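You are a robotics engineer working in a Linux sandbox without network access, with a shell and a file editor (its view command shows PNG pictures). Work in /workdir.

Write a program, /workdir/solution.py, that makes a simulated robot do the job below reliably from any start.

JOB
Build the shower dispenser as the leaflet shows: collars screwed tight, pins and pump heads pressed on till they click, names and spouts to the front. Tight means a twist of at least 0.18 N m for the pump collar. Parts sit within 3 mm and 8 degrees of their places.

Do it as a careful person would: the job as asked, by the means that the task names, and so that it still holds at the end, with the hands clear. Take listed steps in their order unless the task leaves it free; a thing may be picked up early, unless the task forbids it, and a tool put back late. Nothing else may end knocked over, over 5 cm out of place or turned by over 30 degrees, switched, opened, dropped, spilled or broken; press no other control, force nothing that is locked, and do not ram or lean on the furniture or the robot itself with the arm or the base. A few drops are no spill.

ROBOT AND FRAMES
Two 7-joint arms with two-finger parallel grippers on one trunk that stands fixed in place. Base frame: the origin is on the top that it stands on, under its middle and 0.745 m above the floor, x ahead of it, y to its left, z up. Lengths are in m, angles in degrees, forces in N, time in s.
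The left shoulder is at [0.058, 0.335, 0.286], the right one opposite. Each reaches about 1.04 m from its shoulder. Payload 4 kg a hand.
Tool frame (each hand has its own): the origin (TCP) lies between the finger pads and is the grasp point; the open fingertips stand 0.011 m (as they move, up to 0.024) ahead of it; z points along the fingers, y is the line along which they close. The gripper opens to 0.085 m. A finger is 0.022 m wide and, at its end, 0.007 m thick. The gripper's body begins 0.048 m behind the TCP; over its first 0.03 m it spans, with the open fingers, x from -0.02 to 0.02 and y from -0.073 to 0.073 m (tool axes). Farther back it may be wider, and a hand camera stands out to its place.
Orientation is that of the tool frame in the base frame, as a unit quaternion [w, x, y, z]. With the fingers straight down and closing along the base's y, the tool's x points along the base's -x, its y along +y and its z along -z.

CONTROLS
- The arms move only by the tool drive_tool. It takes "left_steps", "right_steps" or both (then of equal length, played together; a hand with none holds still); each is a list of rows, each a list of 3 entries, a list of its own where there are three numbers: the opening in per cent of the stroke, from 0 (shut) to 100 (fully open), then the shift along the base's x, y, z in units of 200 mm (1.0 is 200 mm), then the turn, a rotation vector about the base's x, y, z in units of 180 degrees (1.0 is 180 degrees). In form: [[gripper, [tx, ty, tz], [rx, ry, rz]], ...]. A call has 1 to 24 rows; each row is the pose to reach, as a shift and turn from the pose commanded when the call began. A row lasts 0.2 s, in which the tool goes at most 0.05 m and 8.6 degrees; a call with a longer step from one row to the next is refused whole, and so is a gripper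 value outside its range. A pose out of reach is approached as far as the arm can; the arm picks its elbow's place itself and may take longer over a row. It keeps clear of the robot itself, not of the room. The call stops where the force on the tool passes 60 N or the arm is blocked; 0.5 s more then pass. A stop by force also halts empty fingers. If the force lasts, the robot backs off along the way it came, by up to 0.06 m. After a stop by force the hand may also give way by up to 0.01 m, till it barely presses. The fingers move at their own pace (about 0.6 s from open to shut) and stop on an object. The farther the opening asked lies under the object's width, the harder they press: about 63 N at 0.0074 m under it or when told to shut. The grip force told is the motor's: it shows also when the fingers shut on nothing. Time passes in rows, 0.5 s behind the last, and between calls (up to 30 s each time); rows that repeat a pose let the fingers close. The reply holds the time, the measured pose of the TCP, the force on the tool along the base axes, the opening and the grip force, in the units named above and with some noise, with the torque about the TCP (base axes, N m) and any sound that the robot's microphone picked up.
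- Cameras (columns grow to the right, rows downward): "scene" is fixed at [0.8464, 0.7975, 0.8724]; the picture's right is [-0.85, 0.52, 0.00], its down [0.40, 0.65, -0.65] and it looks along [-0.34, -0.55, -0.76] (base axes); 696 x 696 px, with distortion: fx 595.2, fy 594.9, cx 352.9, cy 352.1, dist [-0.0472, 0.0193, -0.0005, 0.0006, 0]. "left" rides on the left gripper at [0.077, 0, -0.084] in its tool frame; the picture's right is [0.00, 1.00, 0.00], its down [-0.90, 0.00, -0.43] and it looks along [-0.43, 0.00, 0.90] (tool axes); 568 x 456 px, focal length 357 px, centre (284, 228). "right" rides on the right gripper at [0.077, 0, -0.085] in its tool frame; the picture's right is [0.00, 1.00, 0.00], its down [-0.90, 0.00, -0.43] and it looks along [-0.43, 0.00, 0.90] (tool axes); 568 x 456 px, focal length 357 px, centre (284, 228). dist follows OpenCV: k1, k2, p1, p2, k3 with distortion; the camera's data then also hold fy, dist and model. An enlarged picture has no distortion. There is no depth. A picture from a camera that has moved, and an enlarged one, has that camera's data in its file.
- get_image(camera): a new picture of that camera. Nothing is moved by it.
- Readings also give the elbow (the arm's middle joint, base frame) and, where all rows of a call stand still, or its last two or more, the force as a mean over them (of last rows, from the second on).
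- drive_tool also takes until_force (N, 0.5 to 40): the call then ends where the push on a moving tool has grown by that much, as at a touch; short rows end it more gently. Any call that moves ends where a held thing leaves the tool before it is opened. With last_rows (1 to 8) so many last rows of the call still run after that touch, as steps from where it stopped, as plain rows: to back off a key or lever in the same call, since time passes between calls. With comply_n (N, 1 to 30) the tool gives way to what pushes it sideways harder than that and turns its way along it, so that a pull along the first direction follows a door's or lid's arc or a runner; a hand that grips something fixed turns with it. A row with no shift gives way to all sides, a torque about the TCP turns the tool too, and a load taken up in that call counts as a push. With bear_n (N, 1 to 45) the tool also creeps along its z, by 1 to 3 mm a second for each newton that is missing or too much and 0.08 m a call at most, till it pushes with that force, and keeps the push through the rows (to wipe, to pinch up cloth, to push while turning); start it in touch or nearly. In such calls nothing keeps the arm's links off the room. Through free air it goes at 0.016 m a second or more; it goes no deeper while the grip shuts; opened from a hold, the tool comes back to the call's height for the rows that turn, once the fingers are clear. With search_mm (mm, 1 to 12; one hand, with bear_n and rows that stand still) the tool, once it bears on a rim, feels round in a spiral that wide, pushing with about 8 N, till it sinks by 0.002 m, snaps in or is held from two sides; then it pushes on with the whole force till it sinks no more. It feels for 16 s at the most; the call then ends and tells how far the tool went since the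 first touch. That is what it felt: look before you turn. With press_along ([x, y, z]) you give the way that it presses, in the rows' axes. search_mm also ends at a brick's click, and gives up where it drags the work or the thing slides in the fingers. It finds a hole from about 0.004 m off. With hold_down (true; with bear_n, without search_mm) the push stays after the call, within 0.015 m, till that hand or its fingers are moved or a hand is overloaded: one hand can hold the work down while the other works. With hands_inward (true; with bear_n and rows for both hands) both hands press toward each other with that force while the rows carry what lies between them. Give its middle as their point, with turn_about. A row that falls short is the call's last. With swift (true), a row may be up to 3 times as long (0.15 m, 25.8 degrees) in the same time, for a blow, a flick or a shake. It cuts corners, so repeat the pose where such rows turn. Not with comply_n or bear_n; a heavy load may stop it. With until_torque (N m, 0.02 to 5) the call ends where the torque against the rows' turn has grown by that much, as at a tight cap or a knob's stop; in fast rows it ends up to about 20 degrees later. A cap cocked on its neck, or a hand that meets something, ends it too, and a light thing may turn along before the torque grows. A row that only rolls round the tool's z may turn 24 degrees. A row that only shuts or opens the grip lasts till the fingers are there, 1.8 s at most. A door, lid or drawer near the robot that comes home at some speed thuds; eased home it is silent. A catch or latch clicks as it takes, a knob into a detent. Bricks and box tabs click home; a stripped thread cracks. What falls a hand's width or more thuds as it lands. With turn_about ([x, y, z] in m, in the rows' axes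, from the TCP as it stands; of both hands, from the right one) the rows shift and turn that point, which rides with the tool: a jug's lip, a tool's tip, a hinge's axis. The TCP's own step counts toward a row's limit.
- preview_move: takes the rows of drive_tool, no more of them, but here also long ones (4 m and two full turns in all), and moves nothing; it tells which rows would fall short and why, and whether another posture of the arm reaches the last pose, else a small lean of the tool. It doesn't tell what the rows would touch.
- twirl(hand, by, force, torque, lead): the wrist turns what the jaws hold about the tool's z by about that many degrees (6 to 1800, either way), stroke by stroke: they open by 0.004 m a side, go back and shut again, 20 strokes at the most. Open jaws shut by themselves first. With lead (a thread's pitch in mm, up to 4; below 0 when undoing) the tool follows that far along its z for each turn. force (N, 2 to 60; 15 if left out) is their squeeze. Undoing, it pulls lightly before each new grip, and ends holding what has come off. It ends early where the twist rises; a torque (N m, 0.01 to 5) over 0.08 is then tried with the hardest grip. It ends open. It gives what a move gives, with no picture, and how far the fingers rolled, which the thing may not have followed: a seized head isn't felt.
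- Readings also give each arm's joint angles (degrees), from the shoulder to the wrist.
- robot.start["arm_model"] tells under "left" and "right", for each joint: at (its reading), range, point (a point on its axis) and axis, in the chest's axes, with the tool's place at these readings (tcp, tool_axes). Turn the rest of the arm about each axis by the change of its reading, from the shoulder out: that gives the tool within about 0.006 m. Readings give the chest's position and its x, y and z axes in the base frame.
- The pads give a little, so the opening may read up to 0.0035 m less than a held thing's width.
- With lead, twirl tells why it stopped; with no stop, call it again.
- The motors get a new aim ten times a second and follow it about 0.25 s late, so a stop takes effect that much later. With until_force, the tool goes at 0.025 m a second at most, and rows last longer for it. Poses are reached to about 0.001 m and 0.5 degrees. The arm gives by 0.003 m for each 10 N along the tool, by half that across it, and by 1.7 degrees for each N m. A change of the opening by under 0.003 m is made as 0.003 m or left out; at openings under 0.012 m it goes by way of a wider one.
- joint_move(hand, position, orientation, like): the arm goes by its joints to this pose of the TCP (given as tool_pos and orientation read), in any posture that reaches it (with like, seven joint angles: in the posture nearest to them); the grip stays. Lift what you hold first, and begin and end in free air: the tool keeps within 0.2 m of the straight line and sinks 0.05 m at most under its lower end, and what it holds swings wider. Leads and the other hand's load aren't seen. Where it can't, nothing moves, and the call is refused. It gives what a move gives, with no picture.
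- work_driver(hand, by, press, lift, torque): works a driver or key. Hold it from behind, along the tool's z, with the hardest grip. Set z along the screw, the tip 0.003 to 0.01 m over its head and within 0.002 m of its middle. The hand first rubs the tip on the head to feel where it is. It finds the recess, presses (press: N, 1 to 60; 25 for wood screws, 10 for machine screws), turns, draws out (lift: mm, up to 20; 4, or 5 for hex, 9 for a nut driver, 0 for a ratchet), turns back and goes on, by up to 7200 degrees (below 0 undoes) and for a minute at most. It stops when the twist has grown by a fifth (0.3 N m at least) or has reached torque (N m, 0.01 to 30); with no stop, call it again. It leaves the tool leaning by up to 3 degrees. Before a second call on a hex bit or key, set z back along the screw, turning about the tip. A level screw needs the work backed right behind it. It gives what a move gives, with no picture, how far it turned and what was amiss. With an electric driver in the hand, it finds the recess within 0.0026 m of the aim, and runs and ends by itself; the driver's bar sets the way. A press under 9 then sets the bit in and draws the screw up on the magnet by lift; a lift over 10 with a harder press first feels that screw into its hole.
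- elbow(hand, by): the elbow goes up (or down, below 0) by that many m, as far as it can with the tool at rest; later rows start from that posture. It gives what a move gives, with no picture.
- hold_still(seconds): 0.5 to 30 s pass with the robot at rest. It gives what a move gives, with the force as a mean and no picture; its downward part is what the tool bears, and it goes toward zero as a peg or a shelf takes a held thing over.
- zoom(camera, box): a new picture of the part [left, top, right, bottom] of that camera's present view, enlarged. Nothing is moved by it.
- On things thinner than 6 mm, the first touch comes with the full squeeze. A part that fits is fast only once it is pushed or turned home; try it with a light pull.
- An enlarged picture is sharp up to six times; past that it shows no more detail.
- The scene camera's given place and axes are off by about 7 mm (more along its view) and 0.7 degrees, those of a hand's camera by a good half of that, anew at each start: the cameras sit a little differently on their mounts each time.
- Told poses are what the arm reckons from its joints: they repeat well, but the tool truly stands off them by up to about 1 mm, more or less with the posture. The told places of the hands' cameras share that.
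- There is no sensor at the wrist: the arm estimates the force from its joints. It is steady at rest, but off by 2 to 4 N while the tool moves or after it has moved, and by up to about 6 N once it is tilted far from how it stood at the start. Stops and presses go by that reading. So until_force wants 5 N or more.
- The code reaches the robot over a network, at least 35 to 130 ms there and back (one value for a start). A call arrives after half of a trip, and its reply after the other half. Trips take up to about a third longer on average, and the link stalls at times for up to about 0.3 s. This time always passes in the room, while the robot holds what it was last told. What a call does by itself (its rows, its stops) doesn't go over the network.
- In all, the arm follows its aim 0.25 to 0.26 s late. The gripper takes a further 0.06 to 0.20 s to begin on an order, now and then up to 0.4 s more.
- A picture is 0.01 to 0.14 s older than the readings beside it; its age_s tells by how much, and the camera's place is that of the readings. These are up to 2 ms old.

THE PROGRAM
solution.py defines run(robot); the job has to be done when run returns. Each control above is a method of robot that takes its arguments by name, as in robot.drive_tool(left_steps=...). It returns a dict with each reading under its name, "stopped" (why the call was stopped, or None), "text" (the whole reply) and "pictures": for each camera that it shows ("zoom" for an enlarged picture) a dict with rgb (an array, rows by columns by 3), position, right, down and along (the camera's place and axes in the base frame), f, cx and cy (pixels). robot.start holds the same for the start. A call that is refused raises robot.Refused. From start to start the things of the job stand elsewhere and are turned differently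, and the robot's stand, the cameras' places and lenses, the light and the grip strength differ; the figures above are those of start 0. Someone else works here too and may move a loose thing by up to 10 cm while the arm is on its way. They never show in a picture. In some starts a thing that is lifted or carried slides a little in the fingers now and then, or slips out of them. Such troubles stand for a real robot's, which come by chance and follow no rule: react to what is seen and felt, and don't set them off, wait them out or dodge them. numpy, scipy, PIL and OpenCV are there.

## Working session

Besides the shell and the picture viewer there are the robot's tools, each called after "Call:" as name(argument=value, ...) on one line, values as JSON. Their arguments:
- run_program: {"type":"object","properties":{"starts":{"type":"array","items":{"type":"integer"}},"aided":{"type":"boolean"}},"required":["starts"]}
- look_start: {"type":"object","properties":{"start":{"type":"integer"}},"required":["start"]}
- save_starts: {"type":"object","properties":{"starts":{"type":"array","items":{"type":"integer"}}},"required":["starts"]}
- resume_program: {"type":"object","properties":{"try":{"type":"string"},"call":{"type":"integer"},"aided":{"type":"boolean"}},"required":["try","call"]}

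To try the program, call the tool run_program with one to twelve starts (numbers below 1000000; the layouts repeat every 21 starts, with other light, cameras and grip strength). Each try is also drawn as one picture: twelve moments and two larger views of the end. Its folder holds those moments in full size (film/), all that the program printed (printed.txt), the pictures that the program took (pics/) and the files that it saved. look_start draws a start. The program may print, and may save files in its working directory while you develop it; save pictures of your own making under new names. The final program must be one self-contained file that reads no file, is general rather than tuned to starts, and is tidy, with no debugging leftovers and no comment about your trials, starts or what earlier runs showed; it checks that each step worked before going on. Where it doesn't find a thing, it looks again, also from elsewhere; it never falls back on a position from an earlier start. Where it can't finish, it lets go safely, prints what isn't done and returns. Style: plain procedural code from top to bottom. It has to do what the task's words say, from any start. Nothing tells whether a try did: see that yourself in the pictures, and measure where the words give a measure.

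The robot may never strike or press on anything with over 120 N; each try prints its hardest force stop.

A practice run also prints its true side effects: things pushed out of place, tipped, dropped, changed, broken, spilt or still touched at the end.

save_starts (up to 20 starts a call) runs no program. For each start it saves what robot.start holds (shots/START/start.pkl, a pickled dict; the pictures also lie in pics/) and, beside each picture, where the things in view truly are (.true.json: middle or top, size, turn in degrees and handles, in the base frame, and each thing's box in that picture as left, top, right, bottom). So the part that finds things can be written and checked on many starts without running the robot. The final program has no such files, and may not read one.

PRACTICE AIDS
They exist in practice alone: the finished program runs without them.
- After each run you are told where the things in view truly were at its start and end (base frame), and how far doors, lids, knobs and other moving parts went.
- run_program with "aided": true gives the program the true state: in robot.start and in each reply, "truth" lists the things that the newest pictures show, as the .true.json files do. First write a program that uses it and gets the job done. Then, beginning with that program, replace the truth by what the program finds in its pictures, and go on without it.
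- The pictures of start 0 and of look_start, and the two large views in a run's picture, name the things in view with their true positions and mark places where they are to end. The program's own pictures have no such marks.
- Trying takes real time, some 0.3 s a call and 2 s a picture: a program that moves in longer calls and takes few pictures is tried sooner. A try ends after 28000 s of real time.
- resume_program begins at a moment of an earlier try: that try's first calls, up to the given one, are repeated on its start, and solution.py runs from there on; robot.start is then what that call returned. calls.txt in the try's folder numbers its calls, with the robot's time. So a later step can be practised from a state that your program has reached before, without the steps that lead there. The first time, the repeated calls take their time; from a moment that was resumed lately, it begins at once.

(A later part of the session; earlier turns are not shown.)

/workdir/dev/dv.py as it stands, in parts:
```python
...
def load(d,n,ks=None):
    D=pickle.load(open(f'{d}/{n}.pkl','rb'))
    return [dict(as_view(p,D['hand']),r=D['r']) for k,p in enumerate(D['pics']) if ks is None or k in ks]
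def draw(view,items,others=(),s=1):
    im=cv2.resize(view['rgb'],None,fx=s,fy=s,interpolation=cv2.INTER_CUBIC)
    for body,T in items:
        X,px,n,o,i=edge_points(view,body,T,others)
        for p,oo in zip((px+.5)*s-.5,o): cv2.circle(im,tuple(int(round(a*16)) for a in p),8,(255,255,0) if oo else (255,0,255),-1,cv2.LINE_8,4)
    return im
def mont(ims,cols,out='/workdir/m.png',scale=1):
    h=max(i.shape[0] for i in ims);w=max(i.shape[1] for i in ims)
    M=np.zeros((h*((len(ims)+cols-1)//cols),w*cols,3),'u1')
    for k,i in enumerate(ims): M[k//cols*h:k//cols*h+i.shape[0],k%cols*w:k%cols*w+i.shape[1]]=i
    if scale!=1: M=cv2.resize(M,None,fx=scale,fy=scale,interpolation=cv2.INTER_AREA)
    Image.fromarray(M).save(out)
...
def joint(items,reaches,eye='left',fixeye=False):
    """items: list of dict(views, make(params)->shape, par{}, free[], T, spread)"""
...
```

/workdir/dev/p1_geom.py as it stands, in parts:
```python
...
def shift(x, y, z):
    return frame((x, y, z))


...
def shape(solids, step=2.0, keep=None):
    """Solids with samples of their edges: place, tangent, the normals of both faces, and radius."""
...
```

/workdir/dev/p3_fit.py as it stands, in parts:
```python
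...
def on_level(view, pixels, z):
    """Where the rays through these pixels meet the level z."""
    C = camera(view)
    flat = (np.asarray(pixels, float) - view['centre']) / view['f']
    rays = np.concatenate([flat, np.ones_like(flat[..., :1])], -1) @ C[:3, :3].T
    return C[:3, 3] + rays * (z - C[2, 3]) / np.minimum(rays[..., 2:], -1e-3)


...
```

View /workdir/m.png

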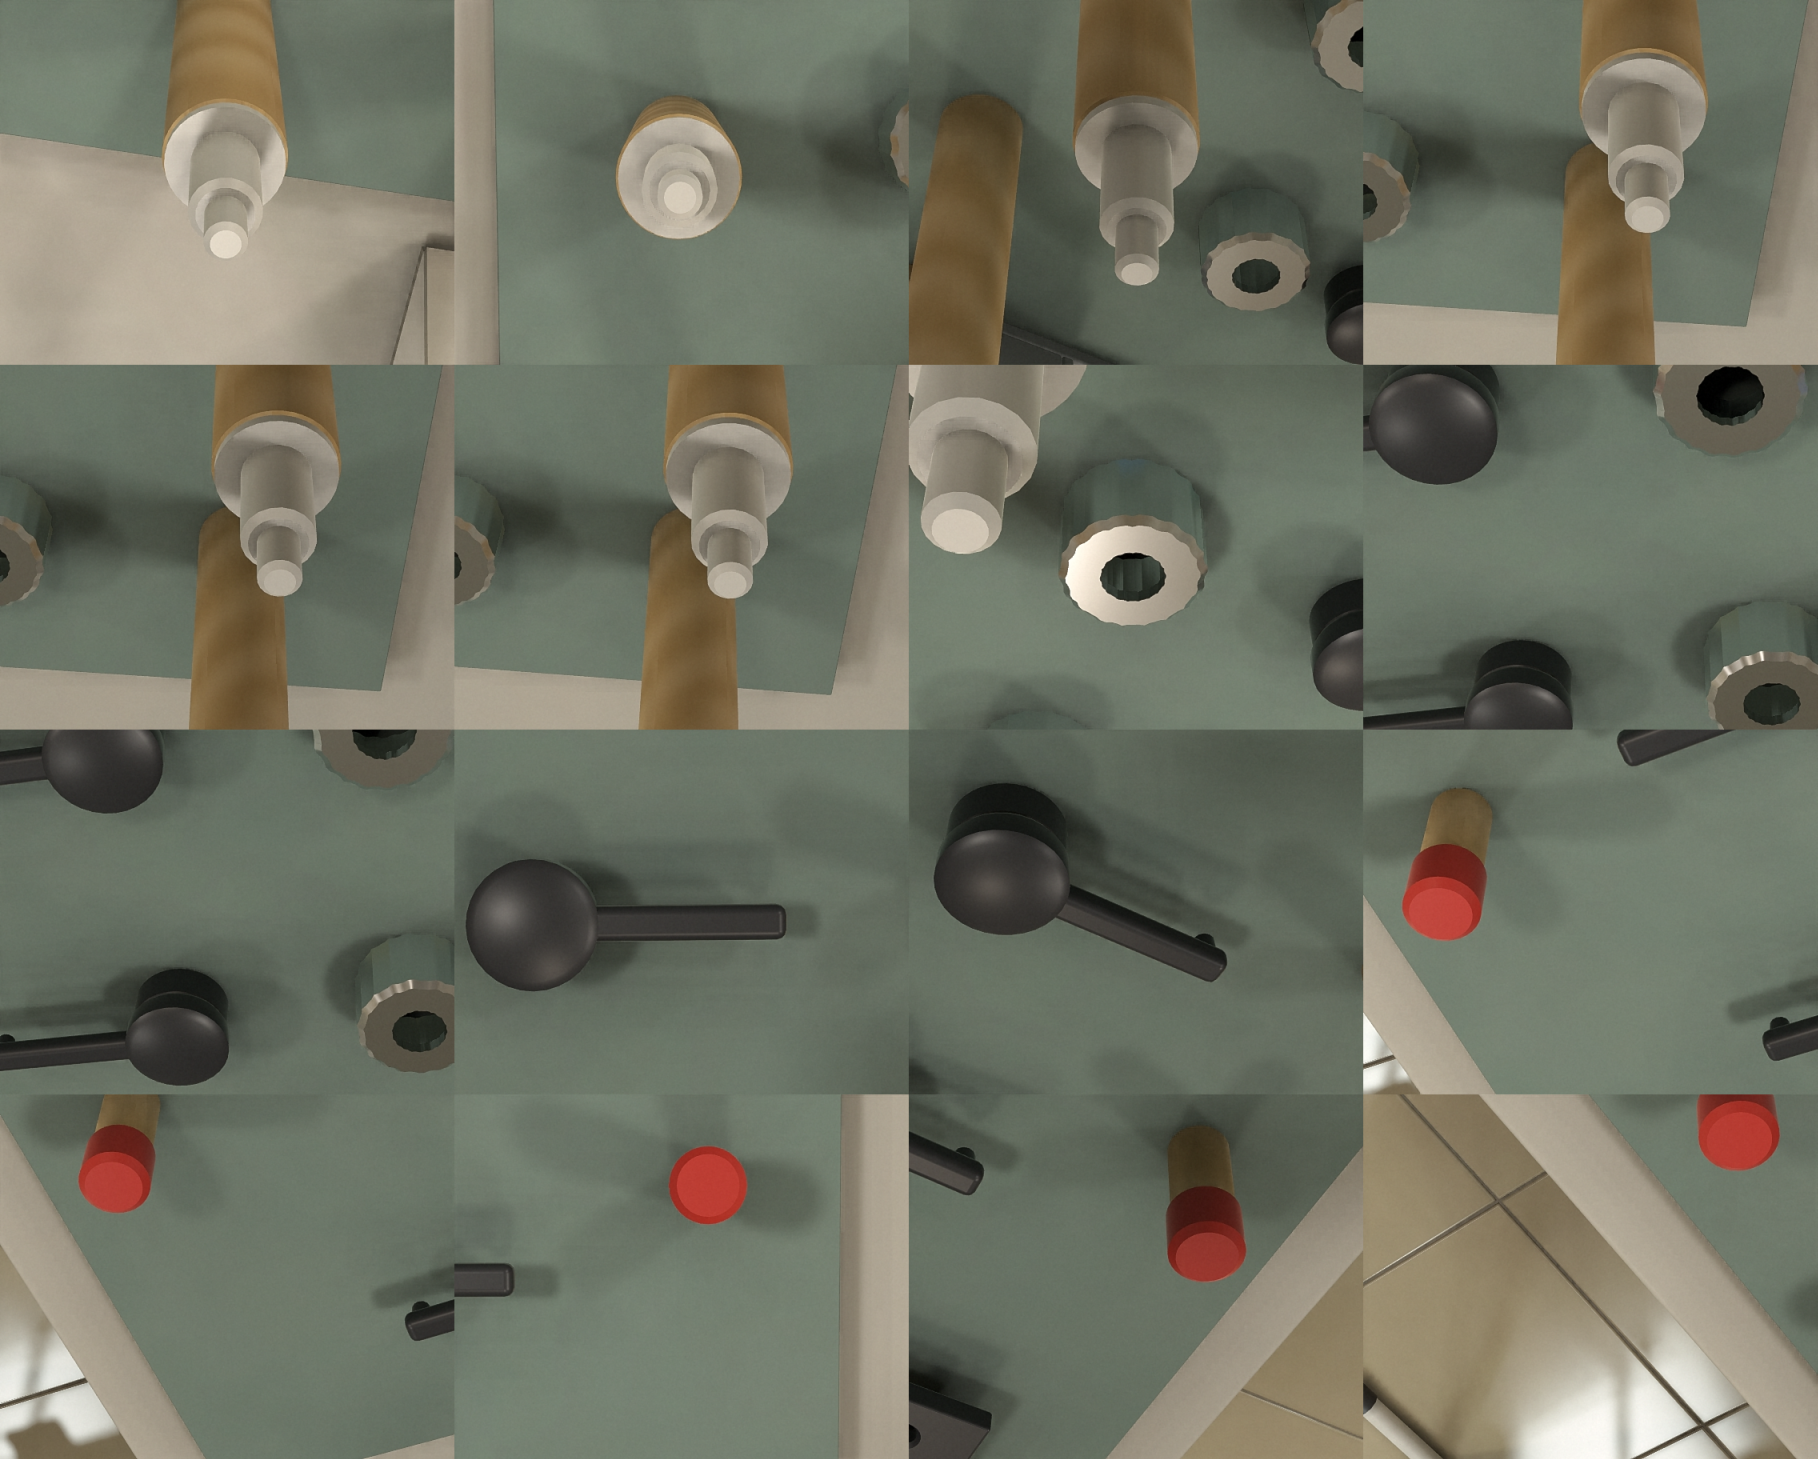

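```bash
cd /workdir; cat > dev/m9.py <<'E'
exec(open('/workdir/dev/dv.py').read())
d='runs/008_start21'
EYES.update(pickle.load(open('dev/eye21.pkl','rb')))
L=lambda *ns:[load(d,n)[1] for n in ns]
def pump(rf,z0,z1,rc,zc,rs,zs,rt,f):
    return shape([rod(rf,z0,z1),rod(rc,z1,zc),rod(rs,zc,zs,fillet=f,edges=True),rod(rt,0,z0)],1.)
def collar(r,h,rh,ro): return shape([rod(r,0,h-1),rod(ro,h-1,h),rod(rh,h-3,h,cut=True)],1.,keep=lambda P:(P[:,2]>h-.1)|(np.hypot(P[:,0],P[:,1])<1))
def head(r,h,f,L,w,z0,z1,r0,h0): return shape([rod(r,h0,h,fillet=f),rod(r0,0,h0),box(0,L,-w,w,z0,z1,fillet=1)],1.)
def pin(r,z0,z1,f,rt): return shape([rod(r,z0,z1-f),rod(r-f,z1-f,z1),rod(rt,0,z0)],1.)
its=[dict(name='pump',views=L('pump0','pump1','pump2','pump3','collar0'),make=pump,par=dict(rf=10.5,z0=101,z1=103,rc=6,zc=119,rs=3.5,zs=129,rt=11,f=1),T=shift(400,517,12),spread=[5,5,0,0,0,0]),
dict(name='collar',views=L('collar2','pump2','head0'),make=collar,par=dict(r=14.5,h=20,rh=6.5,ro=13.5),T=shift(465,517,12),spread=[5,5,0,0,0,0]),
dict(name='head',views=L('head0','head1','head2'),make=head,par=dict(r=13,h=16,f=3,L=50,w=3.5,z0=8,z1=14,r0=12,h0=8),T=shift(525.5,517,12),spread=[5,5,0,0,0,3]),
dict(name='pin',views=L('head3','pin0','pin1','pin2'),make=pin,par=dict(r=7,z0=20,z1=32,f=1.5,rt=6),T=shift(605,435,12),spread=[5,5,0,0,0,0])]
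joint(its,[4,3,3,2,2,1.5,1.5],fixeye=True)
for it in its: it['free']=[k for k in it['par']]
joint(its,[2,2,2,1.5,1.5,1.5,1,1,1,.7,.7,.5,.5],fixeye=True)
mont([draw(v,[(it['make'](**it['par']),it['T'])]) for it in its for v in (it['views']*2)[:4]],4,scale=.8)
E
python dev/m9.py
```

```text
eye [-0.78 -0.65  3.49  0.19  0.12  0.31] [(0.74, 0.273), (0.87, 0.24), (0.67, 0.3), (0.0, 0.308)]
   pump [399.19 517.6   12.     0.     0.    -0.  ] 
   collar [463.57 518.06  12.     0.     0.    -0.  ] 
   head [523.89 517.19  12.     0.    -0.     0.02] 
   pin [605.12 435.41  12.    -0.    -0.    -0.  ] 
eye [-0.78 -0.65  3.49  0.19  0.12  0.31] [(0.85, 0.088), (0.71, 0.111), (0.83, 0.084), (0.0, 0.054)]
   pump [399.15 517.6   12.     0.     0.    -0.  ] rf=10.58(0.05) z0=97.70(0.15) z1=98.65(0.14) rc=6.04(0.05) zc=117.54(0.16) rs=3.41(0.09) zs=128.58(0.57) rt=11.10(0.03) f=1.17(0.82)
   collar [463.73 517.7   12.    -0.     0.    -0.  ] r=14.58(0.12) h=19.39(0.22) rh=6.42(0.11) ro=13.29(0.08)
   head [523.88 517.45  12.    -0.    -0.     0.2 ] r=12.94(0.09) h=18.50(0.50) f=2.50(0.73) L=49.53(0.25) w=3.35(0.09) z0=11.99(0.24) z1=16.44(0.23) r0=11.95(0.11) h0=9.43(0.51)
   pin [605.08 435.61  12.    -0.     0.    -0.  ] r=7.04(0.89) z0=20.00(1.00) z1=31.98(0.99) f=1.55(0.95) rt=5.95(0.90)
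```

View /workdir/m.png

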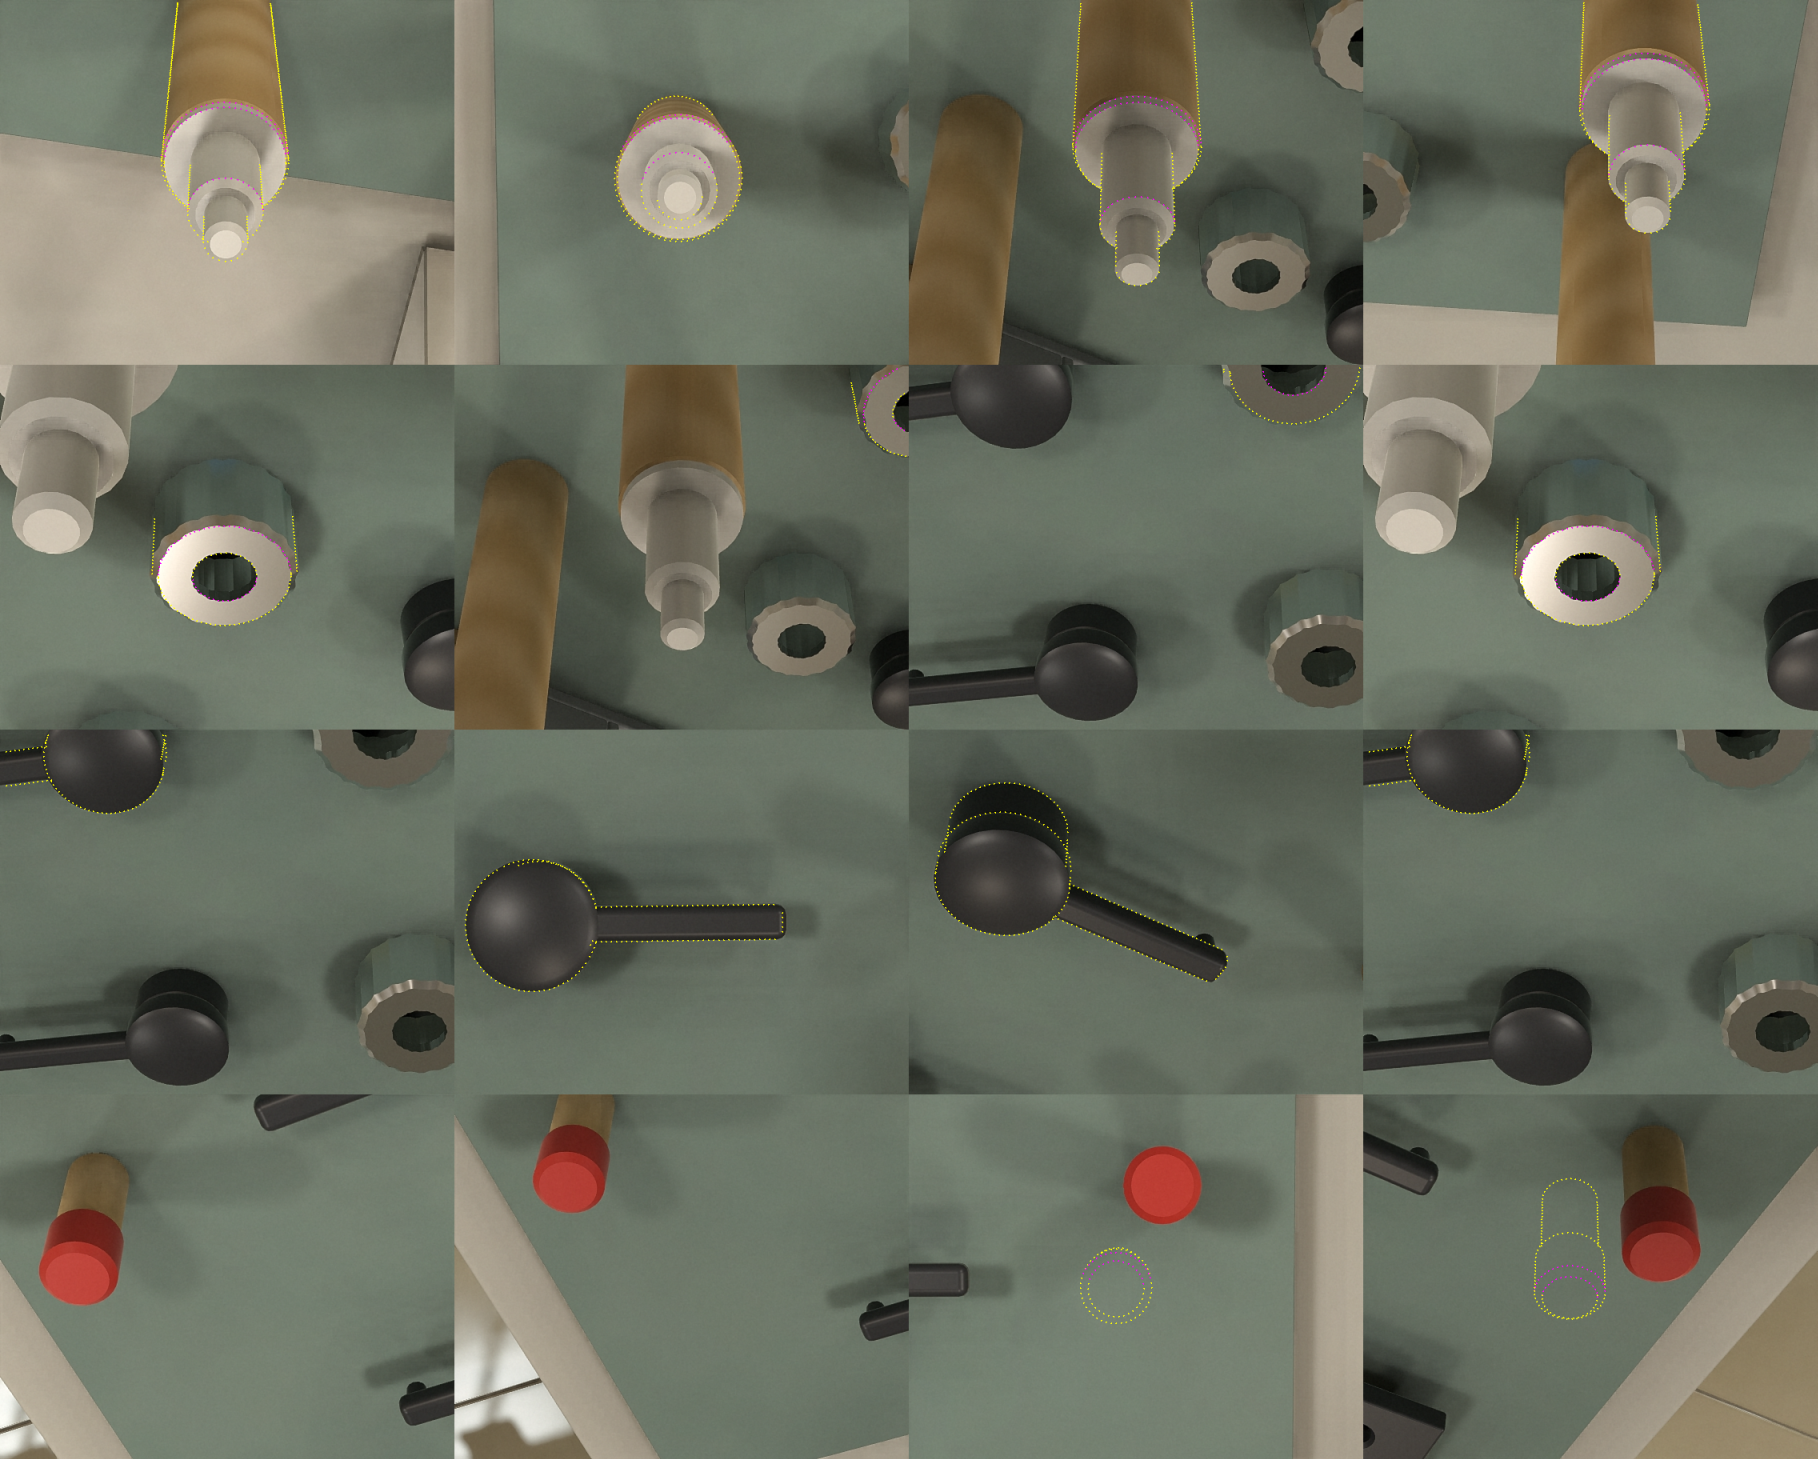

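```bash
cd /workdir; cat > dev/m10.py <<'E'
exec(open('/workdir/dev/dv.py').read())
d='runs/008_start21'
EYES.update(pickle.load(open('dev/eye21.pkl','rb')))
L=lambda *ns:[load(d,n)[1] for n in ns]
v=L('pin1')[0];p=on_level(v,np.array([(708-454)/.8,(1185-1094)/.8]),44);print(p)
def pin(r,z0,z1,f,rt): return shape([rod(r,z0,z1-f),rod(r-f,z1-f,z1),rod(rt,0,z0)],1.)
its=[dict(name='pin',views=L('pin1','pin2'),make=pin,par=dict(r=7,z0=20,z1=32,f=1.5,rt=6),T=shift(p[0],p[1],12),spread=[5,5,0,0,0,0])]
joint(its,[4,3,3,2,2,1.5,1.5],fixeye=True)
for it in its: it['free']=[k for k in it['par']]
joint(its,[2,2,2,1.5,1.5,1.5,1,1,1,.7,.7,.5,.5],fixeye=True)
ims=[draw(v,[(it['make'](**it['par']),it['T'])]) for it in its for v in it['views']]
for n in 'bottle plate grid trough'.split():
    for k in range(4): ims.append(load(d,n+str(k))[1]['rgb'])
mont(ims[2:]+ims[:2],4,scale=.75)
E
python dev/m10.py
```

```text
[614.39 455.76  44.  ]
eye [-0.78 -0.65  3.49  0.19  0.12  0.31] [(0.61, 0.407)]
   pin [614.31 454.98  12.     0.     0.    -0.  ] 
eye [-0.78 -0.65  3.49  0.19  0.12  0.31] [(0.82, 0.078)]
   pin [613.94 455.67  12.    -0.     0.    -0.  ] r=7.48(0.07) z0=22.70(0.32) z1=35.27(0.21) f=1.49(0.11) rt=6.50(0.10)
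```

View /workdir/m.png

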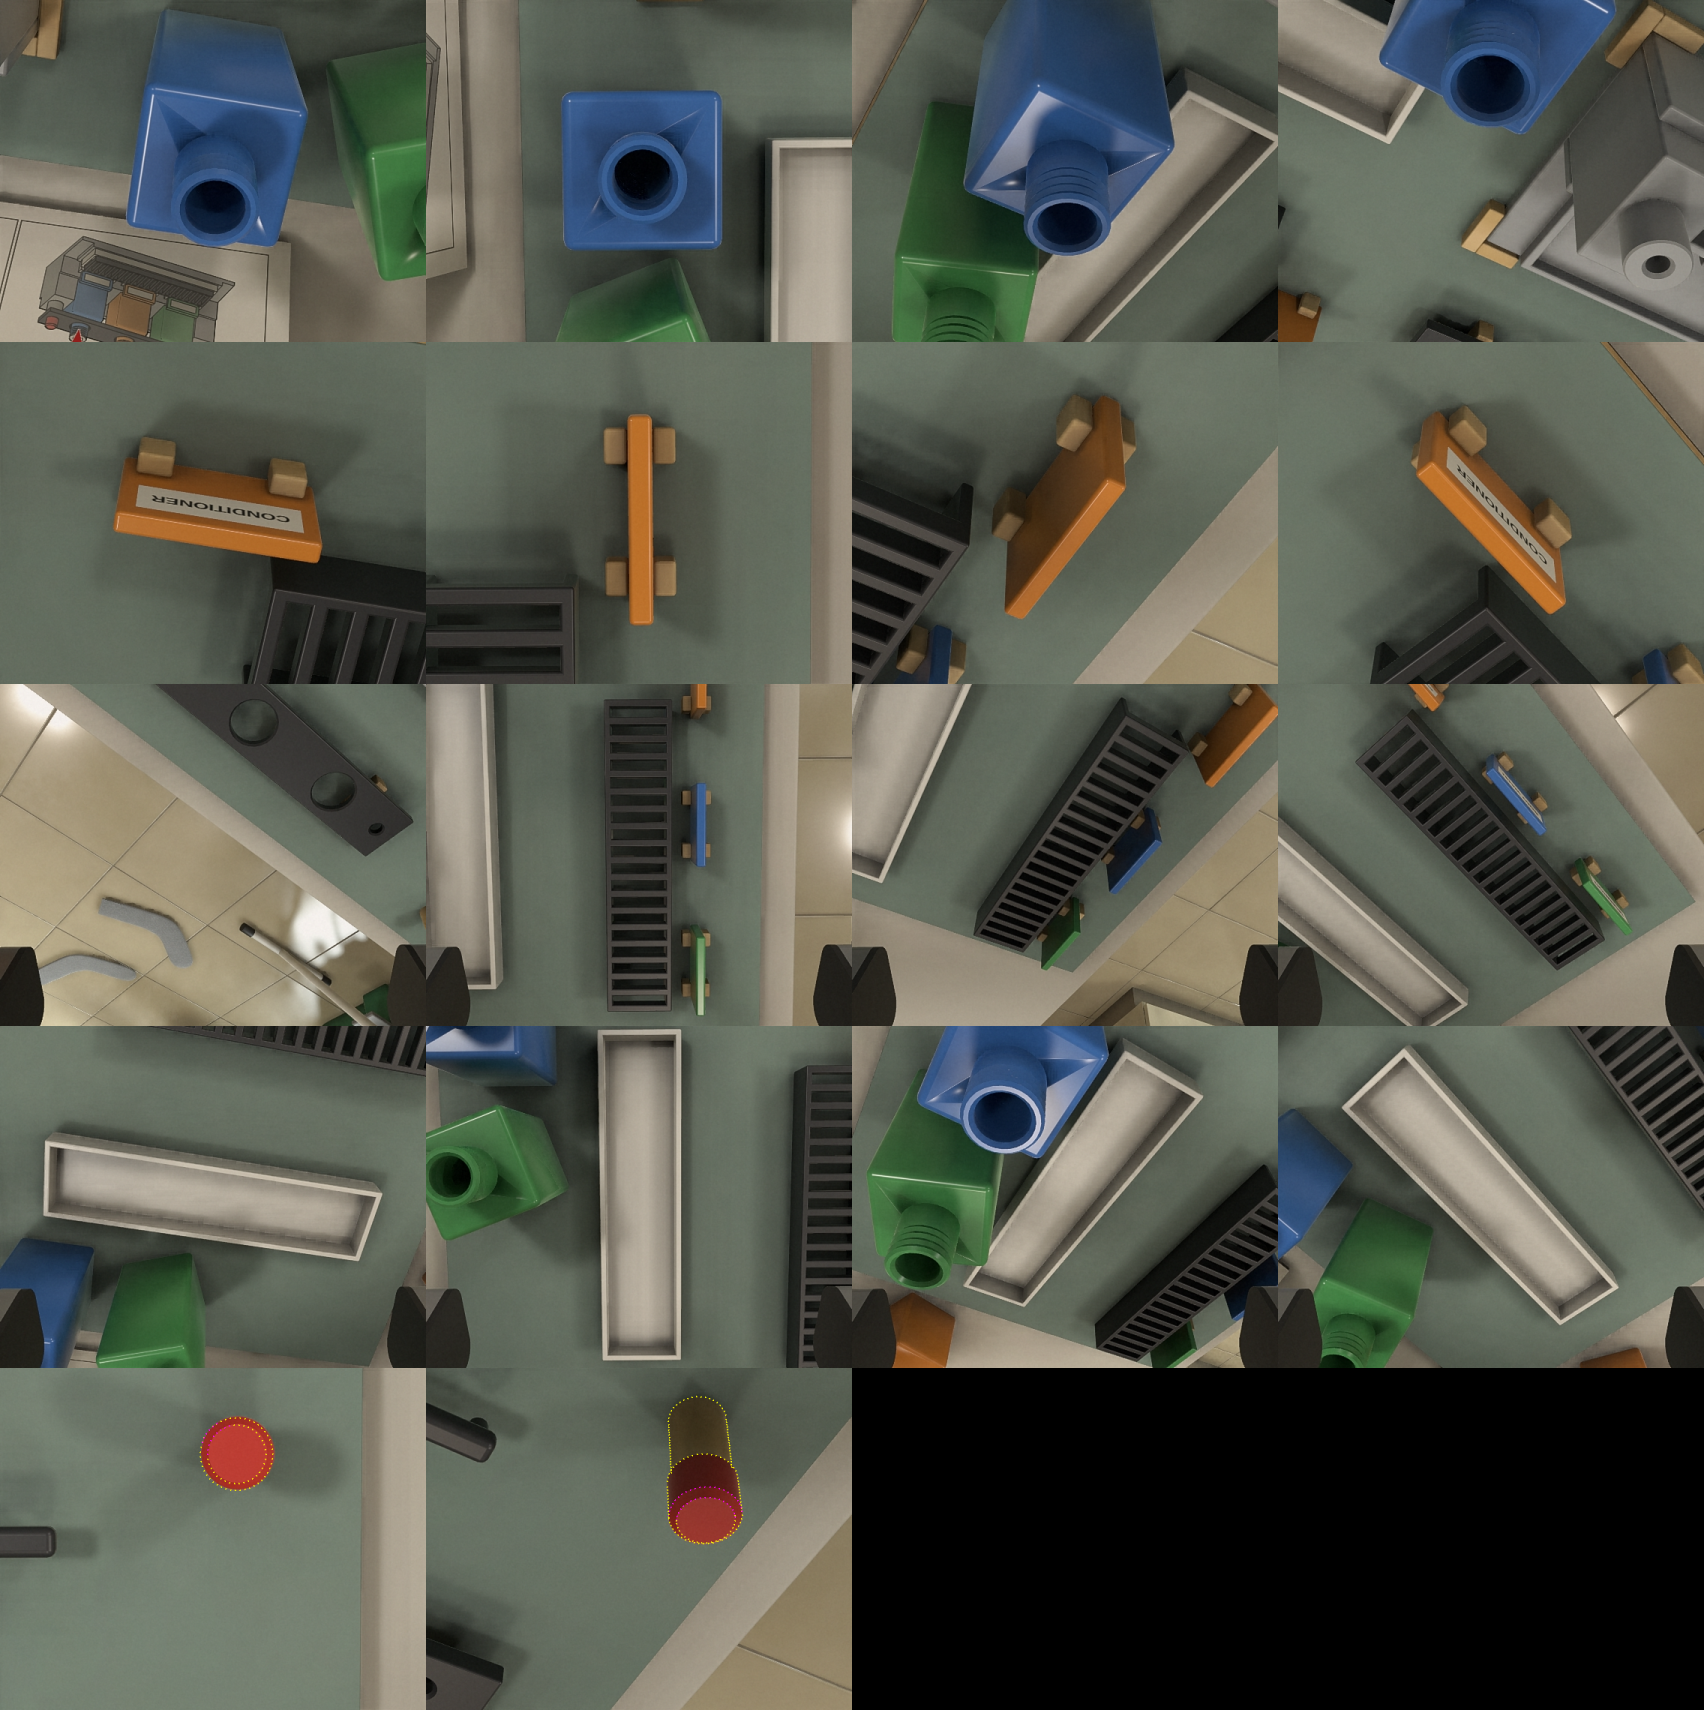

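```bash
cd /workdir; cat > dev/m11.py <<'E'
exec(open('/workdir/dev/dv.py').read())
d='runs/008_start21'
EYES.update(pickle.load(open('dev/eye21.pkl','rb')))
L=lambda *ns:[load(d,n)[1] for n in ns]
def bottle(w,h,f,rn,hn,ri): return shape([box(-w,w,-w,w,0,h,fillet=f),rod(rn,h+5,hn),rod(ri,hn-1,hn,cut=True)],1.,keep=lambda P:~((np.hypot(P[:,0],P[:,1])<14)&(P[:,2]<h+8)))
def plate(t,w,h,f,bx,by0,by1,bh): return shape([box(-t,t,-w,w,0,h,fillet=f)]+[box(a*(t+.4),a*bx,b*by0,b*by1,0,bh,fillet=.6) for a in(-1,1) for b in(-1,1)],1.)
def grid(w,l,h,t,p,g,e): return shape([box(-w,w,-l,l,h-t,h)]+[box(s*w,s*(w-t),-l,l,0,h-t) for s in(-1,1)]+[box(-e,e,k*p-g,k*p+g,h-t,h,cut=True) for k in np.arange(-8,9)],1.5)
its=[dict(name='bottle',views=L('bottle0','bottle1','bottle2'),make=bottle,par=dict(w=22,h=80,f=2,rn=11,hn=104,ri=8),T=shift(399,85.5,12),spread=[5,5,0,0,0,3]),
dict(name='plate',views=L('plate0','plate1','plate2','plate3'),make=plate,par=dict(t=2.5,w=22,h=30,f=.8,bx=8,by0=11,by1=19,bh=8),T=shift(604.5,85,12),spread=[5,5,0,0,0,3]),
dict(name='grid',views=L('grid1','grid2','grid3','plate1'),make=grid,par=dict(w=18,l=86,h=21,t=3,p=10,g=3,e=15),T=shift(571.5,-16,12),spread=[5,5,0,0,0,3])]
joint(its,[3,3,2,2,1.5,1.5],fixeye=True)
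for it in its: it['free']=[k for k in it['par']]
joint(its,[2,2,2,1.5,1.5,1.5,1,1,1,.7,.7,.5,.5],fixeye=True)
mont([draw(v,[(it['make'](**it['par']),it['T'])]) for it in its for v in (it['views']*2)[:3]],3,scale=1)
E
python dev/m11.py
```

```text
eye [-0.78 -0.65  3.49  0.19  0.12  0.31] [(0.85, 0.243), (0.93, 0.208), (0.6, 0.332)]
   bottle [399.22  85.68  12.    -0.     0.     0.22] 
   plate [604.16  85.67  12.     0.     0.    -0.01] 
   grid [570.96 -15.56  12.     0.     0.    -0.28] 
eye [-0.78 -0.65  3.49  0.19  0.12  0.31] [(0.79, 0.087), (0.73, 0.099), (0.38, 0.121)]
   bottle [399.23  85.58  12.    -0.    -0.     0.11] w=22.18(0.06) h=81.38(0.19) f=3.21(0.31) rn=11.02(0.06) hn=102.59(0.12) ri=7.48(0.08)
   plate [604.14  85.68  12.     0.     0.    -0.01] t=2.53(0.05) w=22.02(0.09) h=29.37(0.14) f=0.88(0.23) bx=8.10(0.07) by0=10.98(0.10) by1=19.09(0.09) bh=8.76(0.21)
   grid [570.94 -15.52  12.     0.     0.    -0.29] w=18.10(0.03) l=85.92(0.06) h=20.42(0.07) t=2.94(0.06) p=10.03(0.01) g=3.36(0.03) e=15.27(0.05)
```

View /workdir/m.png

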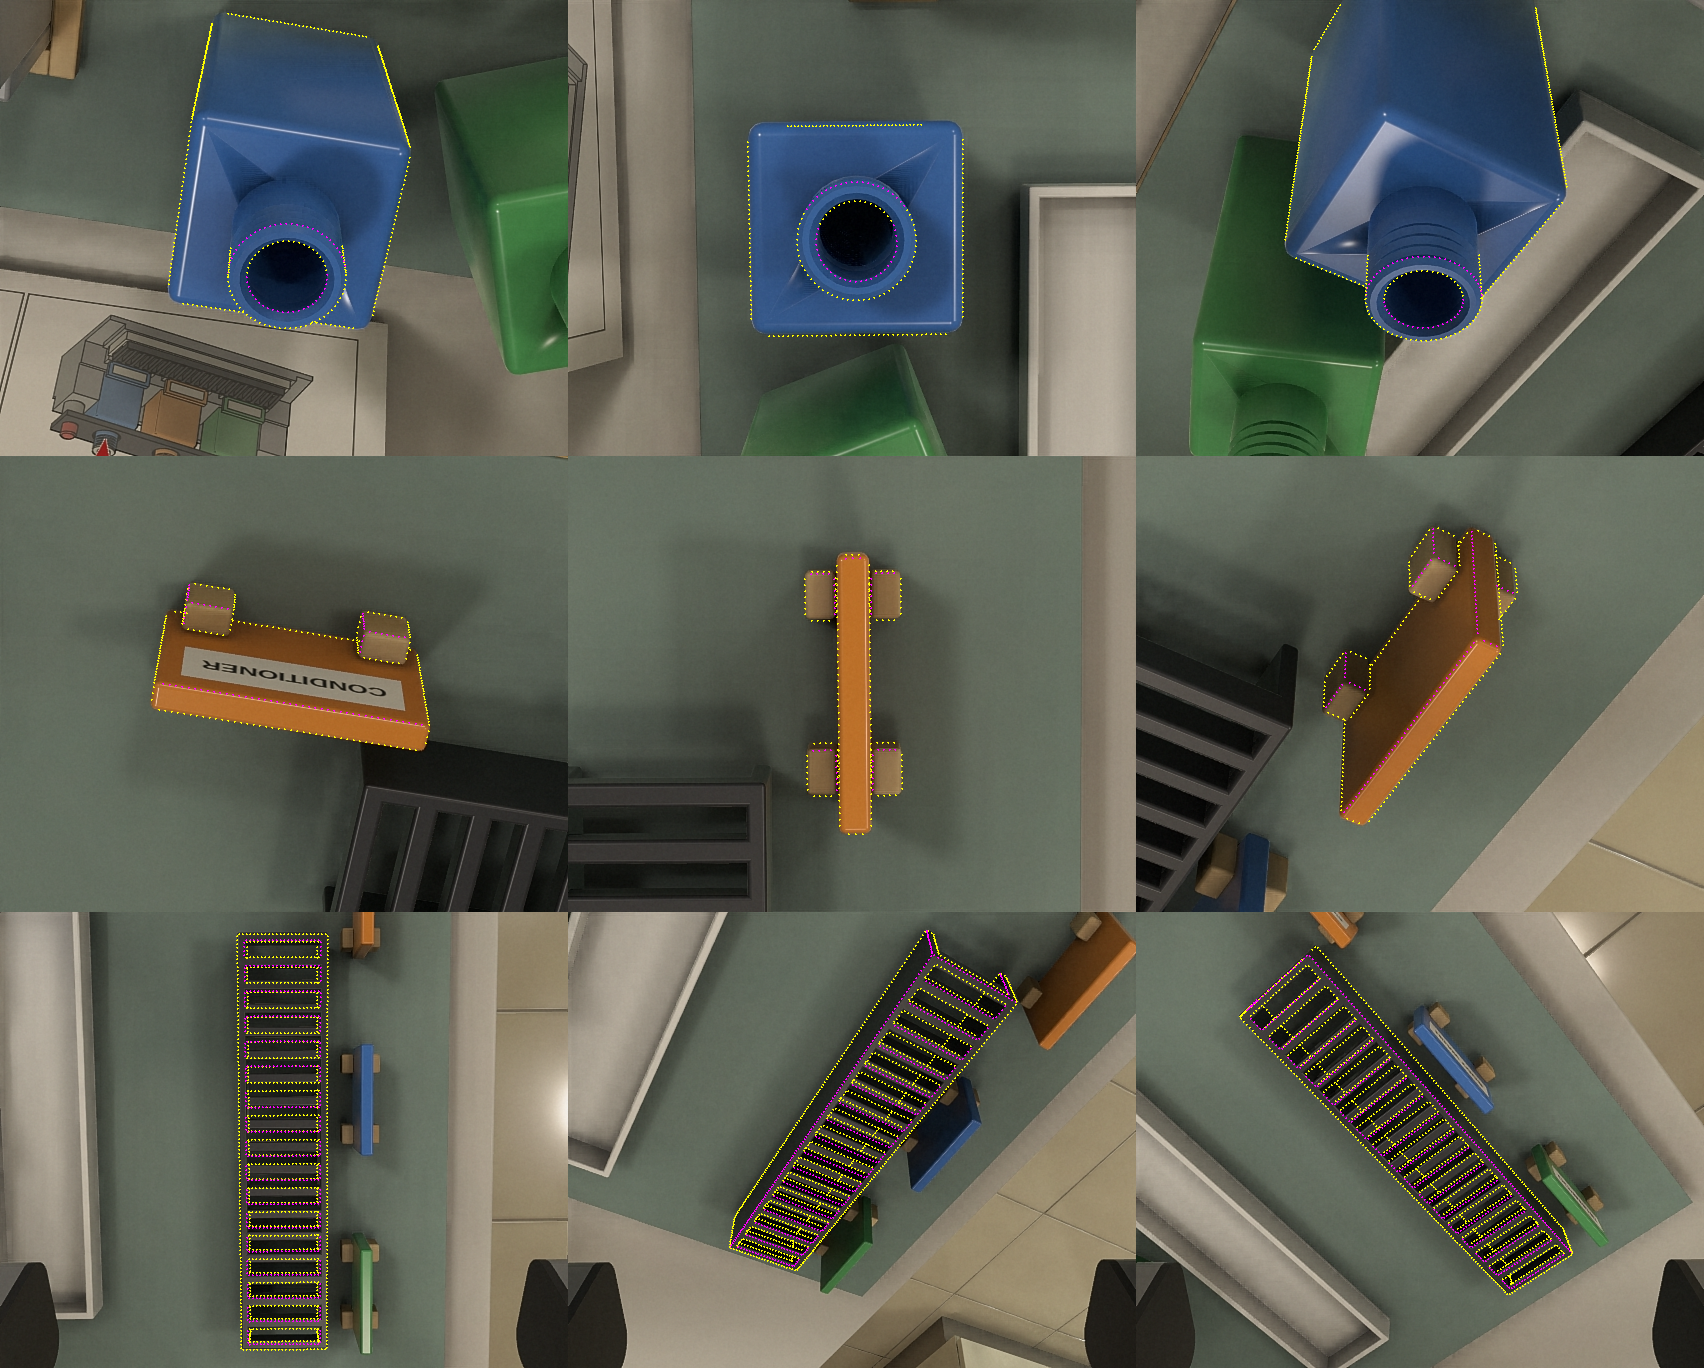

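```bash
cd /workdir
python - <<'E'
import pickle,numpy as np
np.set_printoptions(precision=4,suppress=True,linewidth=150)
s=pickle.load(open('shots/0/start.pkl','rb'))
print([k for k in s])
import json
print(json.dumps(s['arm_model']['left']))
print(json.dumps(s['arm_model']['right'])[:500])
for k in range(24):
    s=pickle.load(open(f'shots/{k}/start.pkl','rb'))
    print(k,s['chest position'],np.array(s['chest axes'])[0],s['left_tool_pos'],s['right_tool_pos'],s['arm_model']['left']['joints'][1]['point'] if 'joints' in s['arm_model']['left'] else '')
from PIL import Image
M=Image.new('RGB',(7*290,3*290))
for k in range(21):
    s=pickle.load(open(f'shots/{k}/start.pkl','rb'))
    M.paste(Image.fromarray(s['pictures']['scene']['rgb']).resize((290,290),Image.LANCZOS),(k%7*290,k//7*290))
M.save('m.png')
E
```

```text
['stopped', 'text', 'time_s', 'left_tool_pos', 'left_orientation', 'left_ft_force', 'left_moment', 'left_gripper_width', 'left_gripper_force', 'left_joint angles', 'left_elbow', 'right_tool_pos', 'right_orientation', 'right_ft_force', 'right_moment', 'right_gripper_width', 'right_gripper_force', 'right_joint angles', 'right_elbow', 'chest position', 'chest axes', 'pictures', 'arm_model']
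{"at": [-24.83, 15.75, 18.14, 82.11, -4.93, 83.03, -137.08], "range": [[-175.0, 175.0], [-126.0, 126.0], [-175.0, 175.0], [2.0, 145.0], [-175.0, 175.0], [-117.0, 117.0], [-175.0, 175.0]], "point": [[0.06, 0.33, -0.1283], [0.0577, 0.3349, 0.0], [0.1069, 0.3646, 0.2025], [0.163, 0.3839, 0.4045], [0.3187, 0.5201, 0.3782], [0.3958, 0.5916, 0.3651], [0.3958, 0.5911, 0.1976]], "axis": [[0.0, 0.0, -1.0], [-0.4199, 0.9076, 0.0], [0.2464, 0.114, 0.9624], [-0.6709, 0.7367, 0.0845], [0.7266, 0.6759, -0.1235], [-0.6812, 0.7321, -0.0008], [-0.001, -0.002, -1.0]], "slides": [false, false, false, false, false, false, false], "tcp": [0.3956, 0.5908, 0.0556], "tool_axes": [[-1.0, -0.0003, 0.001], [-0.0003, 1.0, -0.002], [-0.001, -0.002, -1.0]]}
{"at": [-38.37, 33.07, -60.25, 91.08, 29.71, 73.17, 153.36], "range": [[-175.0, 175.0], [-126.0, 126.0], [-175.0, 175.0], [2.0, 145.0], [-175.0, 175.0], [-117.0, 117.0], [-175.0, 175.0]], "point": [[0.06, -0.33, -0.1283], [0.0567, -0.3342, 0.0], [0.1427, -0.4105, 0.1763], [0.231, -0.4764, 0.3556], [0.4079, -0.3816, 0.2989], [0.4986, -0.3361, 0.2686], [0.4991, -0.3359, 0.1011]], "axis": [[0.0, 0.0, 1.0], [0.6208, 0.784, 0.0], [-0.4278, 0.3387, -0.838], [-0.2623, 0.8407, 0.4737], [-0.8567, -0.4288
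0 [0.0003, 0.0, 0.2857] [1. 0. 0.] [0.3955, 0.5908, 0.3414] [0.4997, -0.3359, 0.2447] 
1 [0.0001, -0.0002, 0.2857] [1. 0. 0.] [0.4324, 0.5482, 0.3352] [0.4989, -0.335, 0.2449] 
2 [0.0, -0.0001, 0.2856] [1. 0. 0.] [0.4611, 0.2875, 0.342] [0.3748, -0.036, 0.3193] 
3 [-0.0002, -0.0003, 0.2857] [ 1.     -0.0004  0.    ] [0.4902, 0.5224, 0.2788] [0.3761, 0.0157, 0.3053] 
4 [0.0, 0.0, 0.2858] [1. 0. 0.] [0.4337, 0.328, 0.3433] [0.499, -0.3353, 0.2443] 
5 [0.0001, -0.0, 0.2857] [1. 0. 0.] [0.3787, 0.2621, 0.3732] [0.4468, -0.1082, 0.2751] 
6 [0.0, 0.0, 0.2858] [1. 0. 0.] [0.4996, 0.4112, 0.3444] [0.4534, -0.0752, 0.3008] 
7 [-0.0001, -0.0001, 0.2859] [1. 0. 0.] [0.4278, 0.6193, 0.2686] [0.4991, -0.3355, 0.2682] 
8 [-0.0001, -0.0, 0.2858] [1. 0. 0.] [0.5183, 0.3887, 0.3312] [0.3639, -0.0962, 0.3549] 
9 [-0.0, 0.0, 0.2857] [1. 0. 0.] [0.4294, 0.3335, 0.3571] [0.499, -0.335, 0.2442] 
10 [0.0, -0.0, 0.2859] [1. 0. 0.] [0.414, 0.3526, 0.3301] [0.4991, -0.3353, 0.2443] 
11 [0.0001, -0.0, 0.2858] [1. 0. 0.] [0.3812, 0.2572, 0.3042] [0.4442, -0.1179, 0.2831] 
12 [-0.0001, -0.0, 0.2857] [1. 0. 0.] [0.5293, 0.35, 0.3088] [0.499, -0.3345, 0.2442] 
13 [-0.0001, 0.0, 0.2857] [1. 0. 0.] [0.4696, 0.2737, 0.3308] [0.4488, -0.0987, 0.2682] 
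14 [0.0001, 0.0, 0.2856] [1. 0. 0.] [0.4343, 0.6152, 0.2746] [0.499, -0.3358, 0.275] 
15 [-0.0001, -0.0, 0.2859] [ 1.     -0.0004  0.    ] [0.4537, 0.6112, 0.3041] [0.3742, 0.0405, 0.3447] 
16 [0.0001, -0.0, 0.2858] [1. 0. 0.] [0.4741, 0.2653, 0.3458] [0.4527, -0.0801, 0.282] 
17 [0.0001, 0.0001, 0.2857] [1. 0. 0.] [0.4533, 0.5794, 0.3276] [0.4991, -0.3352, 0.3274] 
18 [-0.0, -0.0002, 0.286] [ 1.     -0.0004  0.    ] [0.3982, 0.4846, 0.2999] [0.3758, 0.0203, 0.3532] 
19 [-0.0, -0.0001, 0.2858] [1. 0. 0.] [0.4647, 0.2822, 0.3235] [0.446, -0.1103, 0.2841] 
20 [0.0, 0.0, 0.2858] [1. 0. 0.] [0.4256, 0.3388, 0.3272] [0.3755, -0.0273, 0.2984] 
21 [-0.0, 0.0001, 0.2858] [1. 0. 0.] [0.417, 0.6262, 0.268] [0.4989, -0.335, 0.2683] 
22 [0.0, 0.0, 0.2858] [1. 0. 0.] [0.4152, 0.4612, 0.345] [0.499, -0.3353, 0.2446] 
23 [-0.0, 0.0001, 0.2858] [1. 0. 0.] [0.4285, 0.3344, 0.3165] [0.3745, -0.0387, 0.3006] 
```

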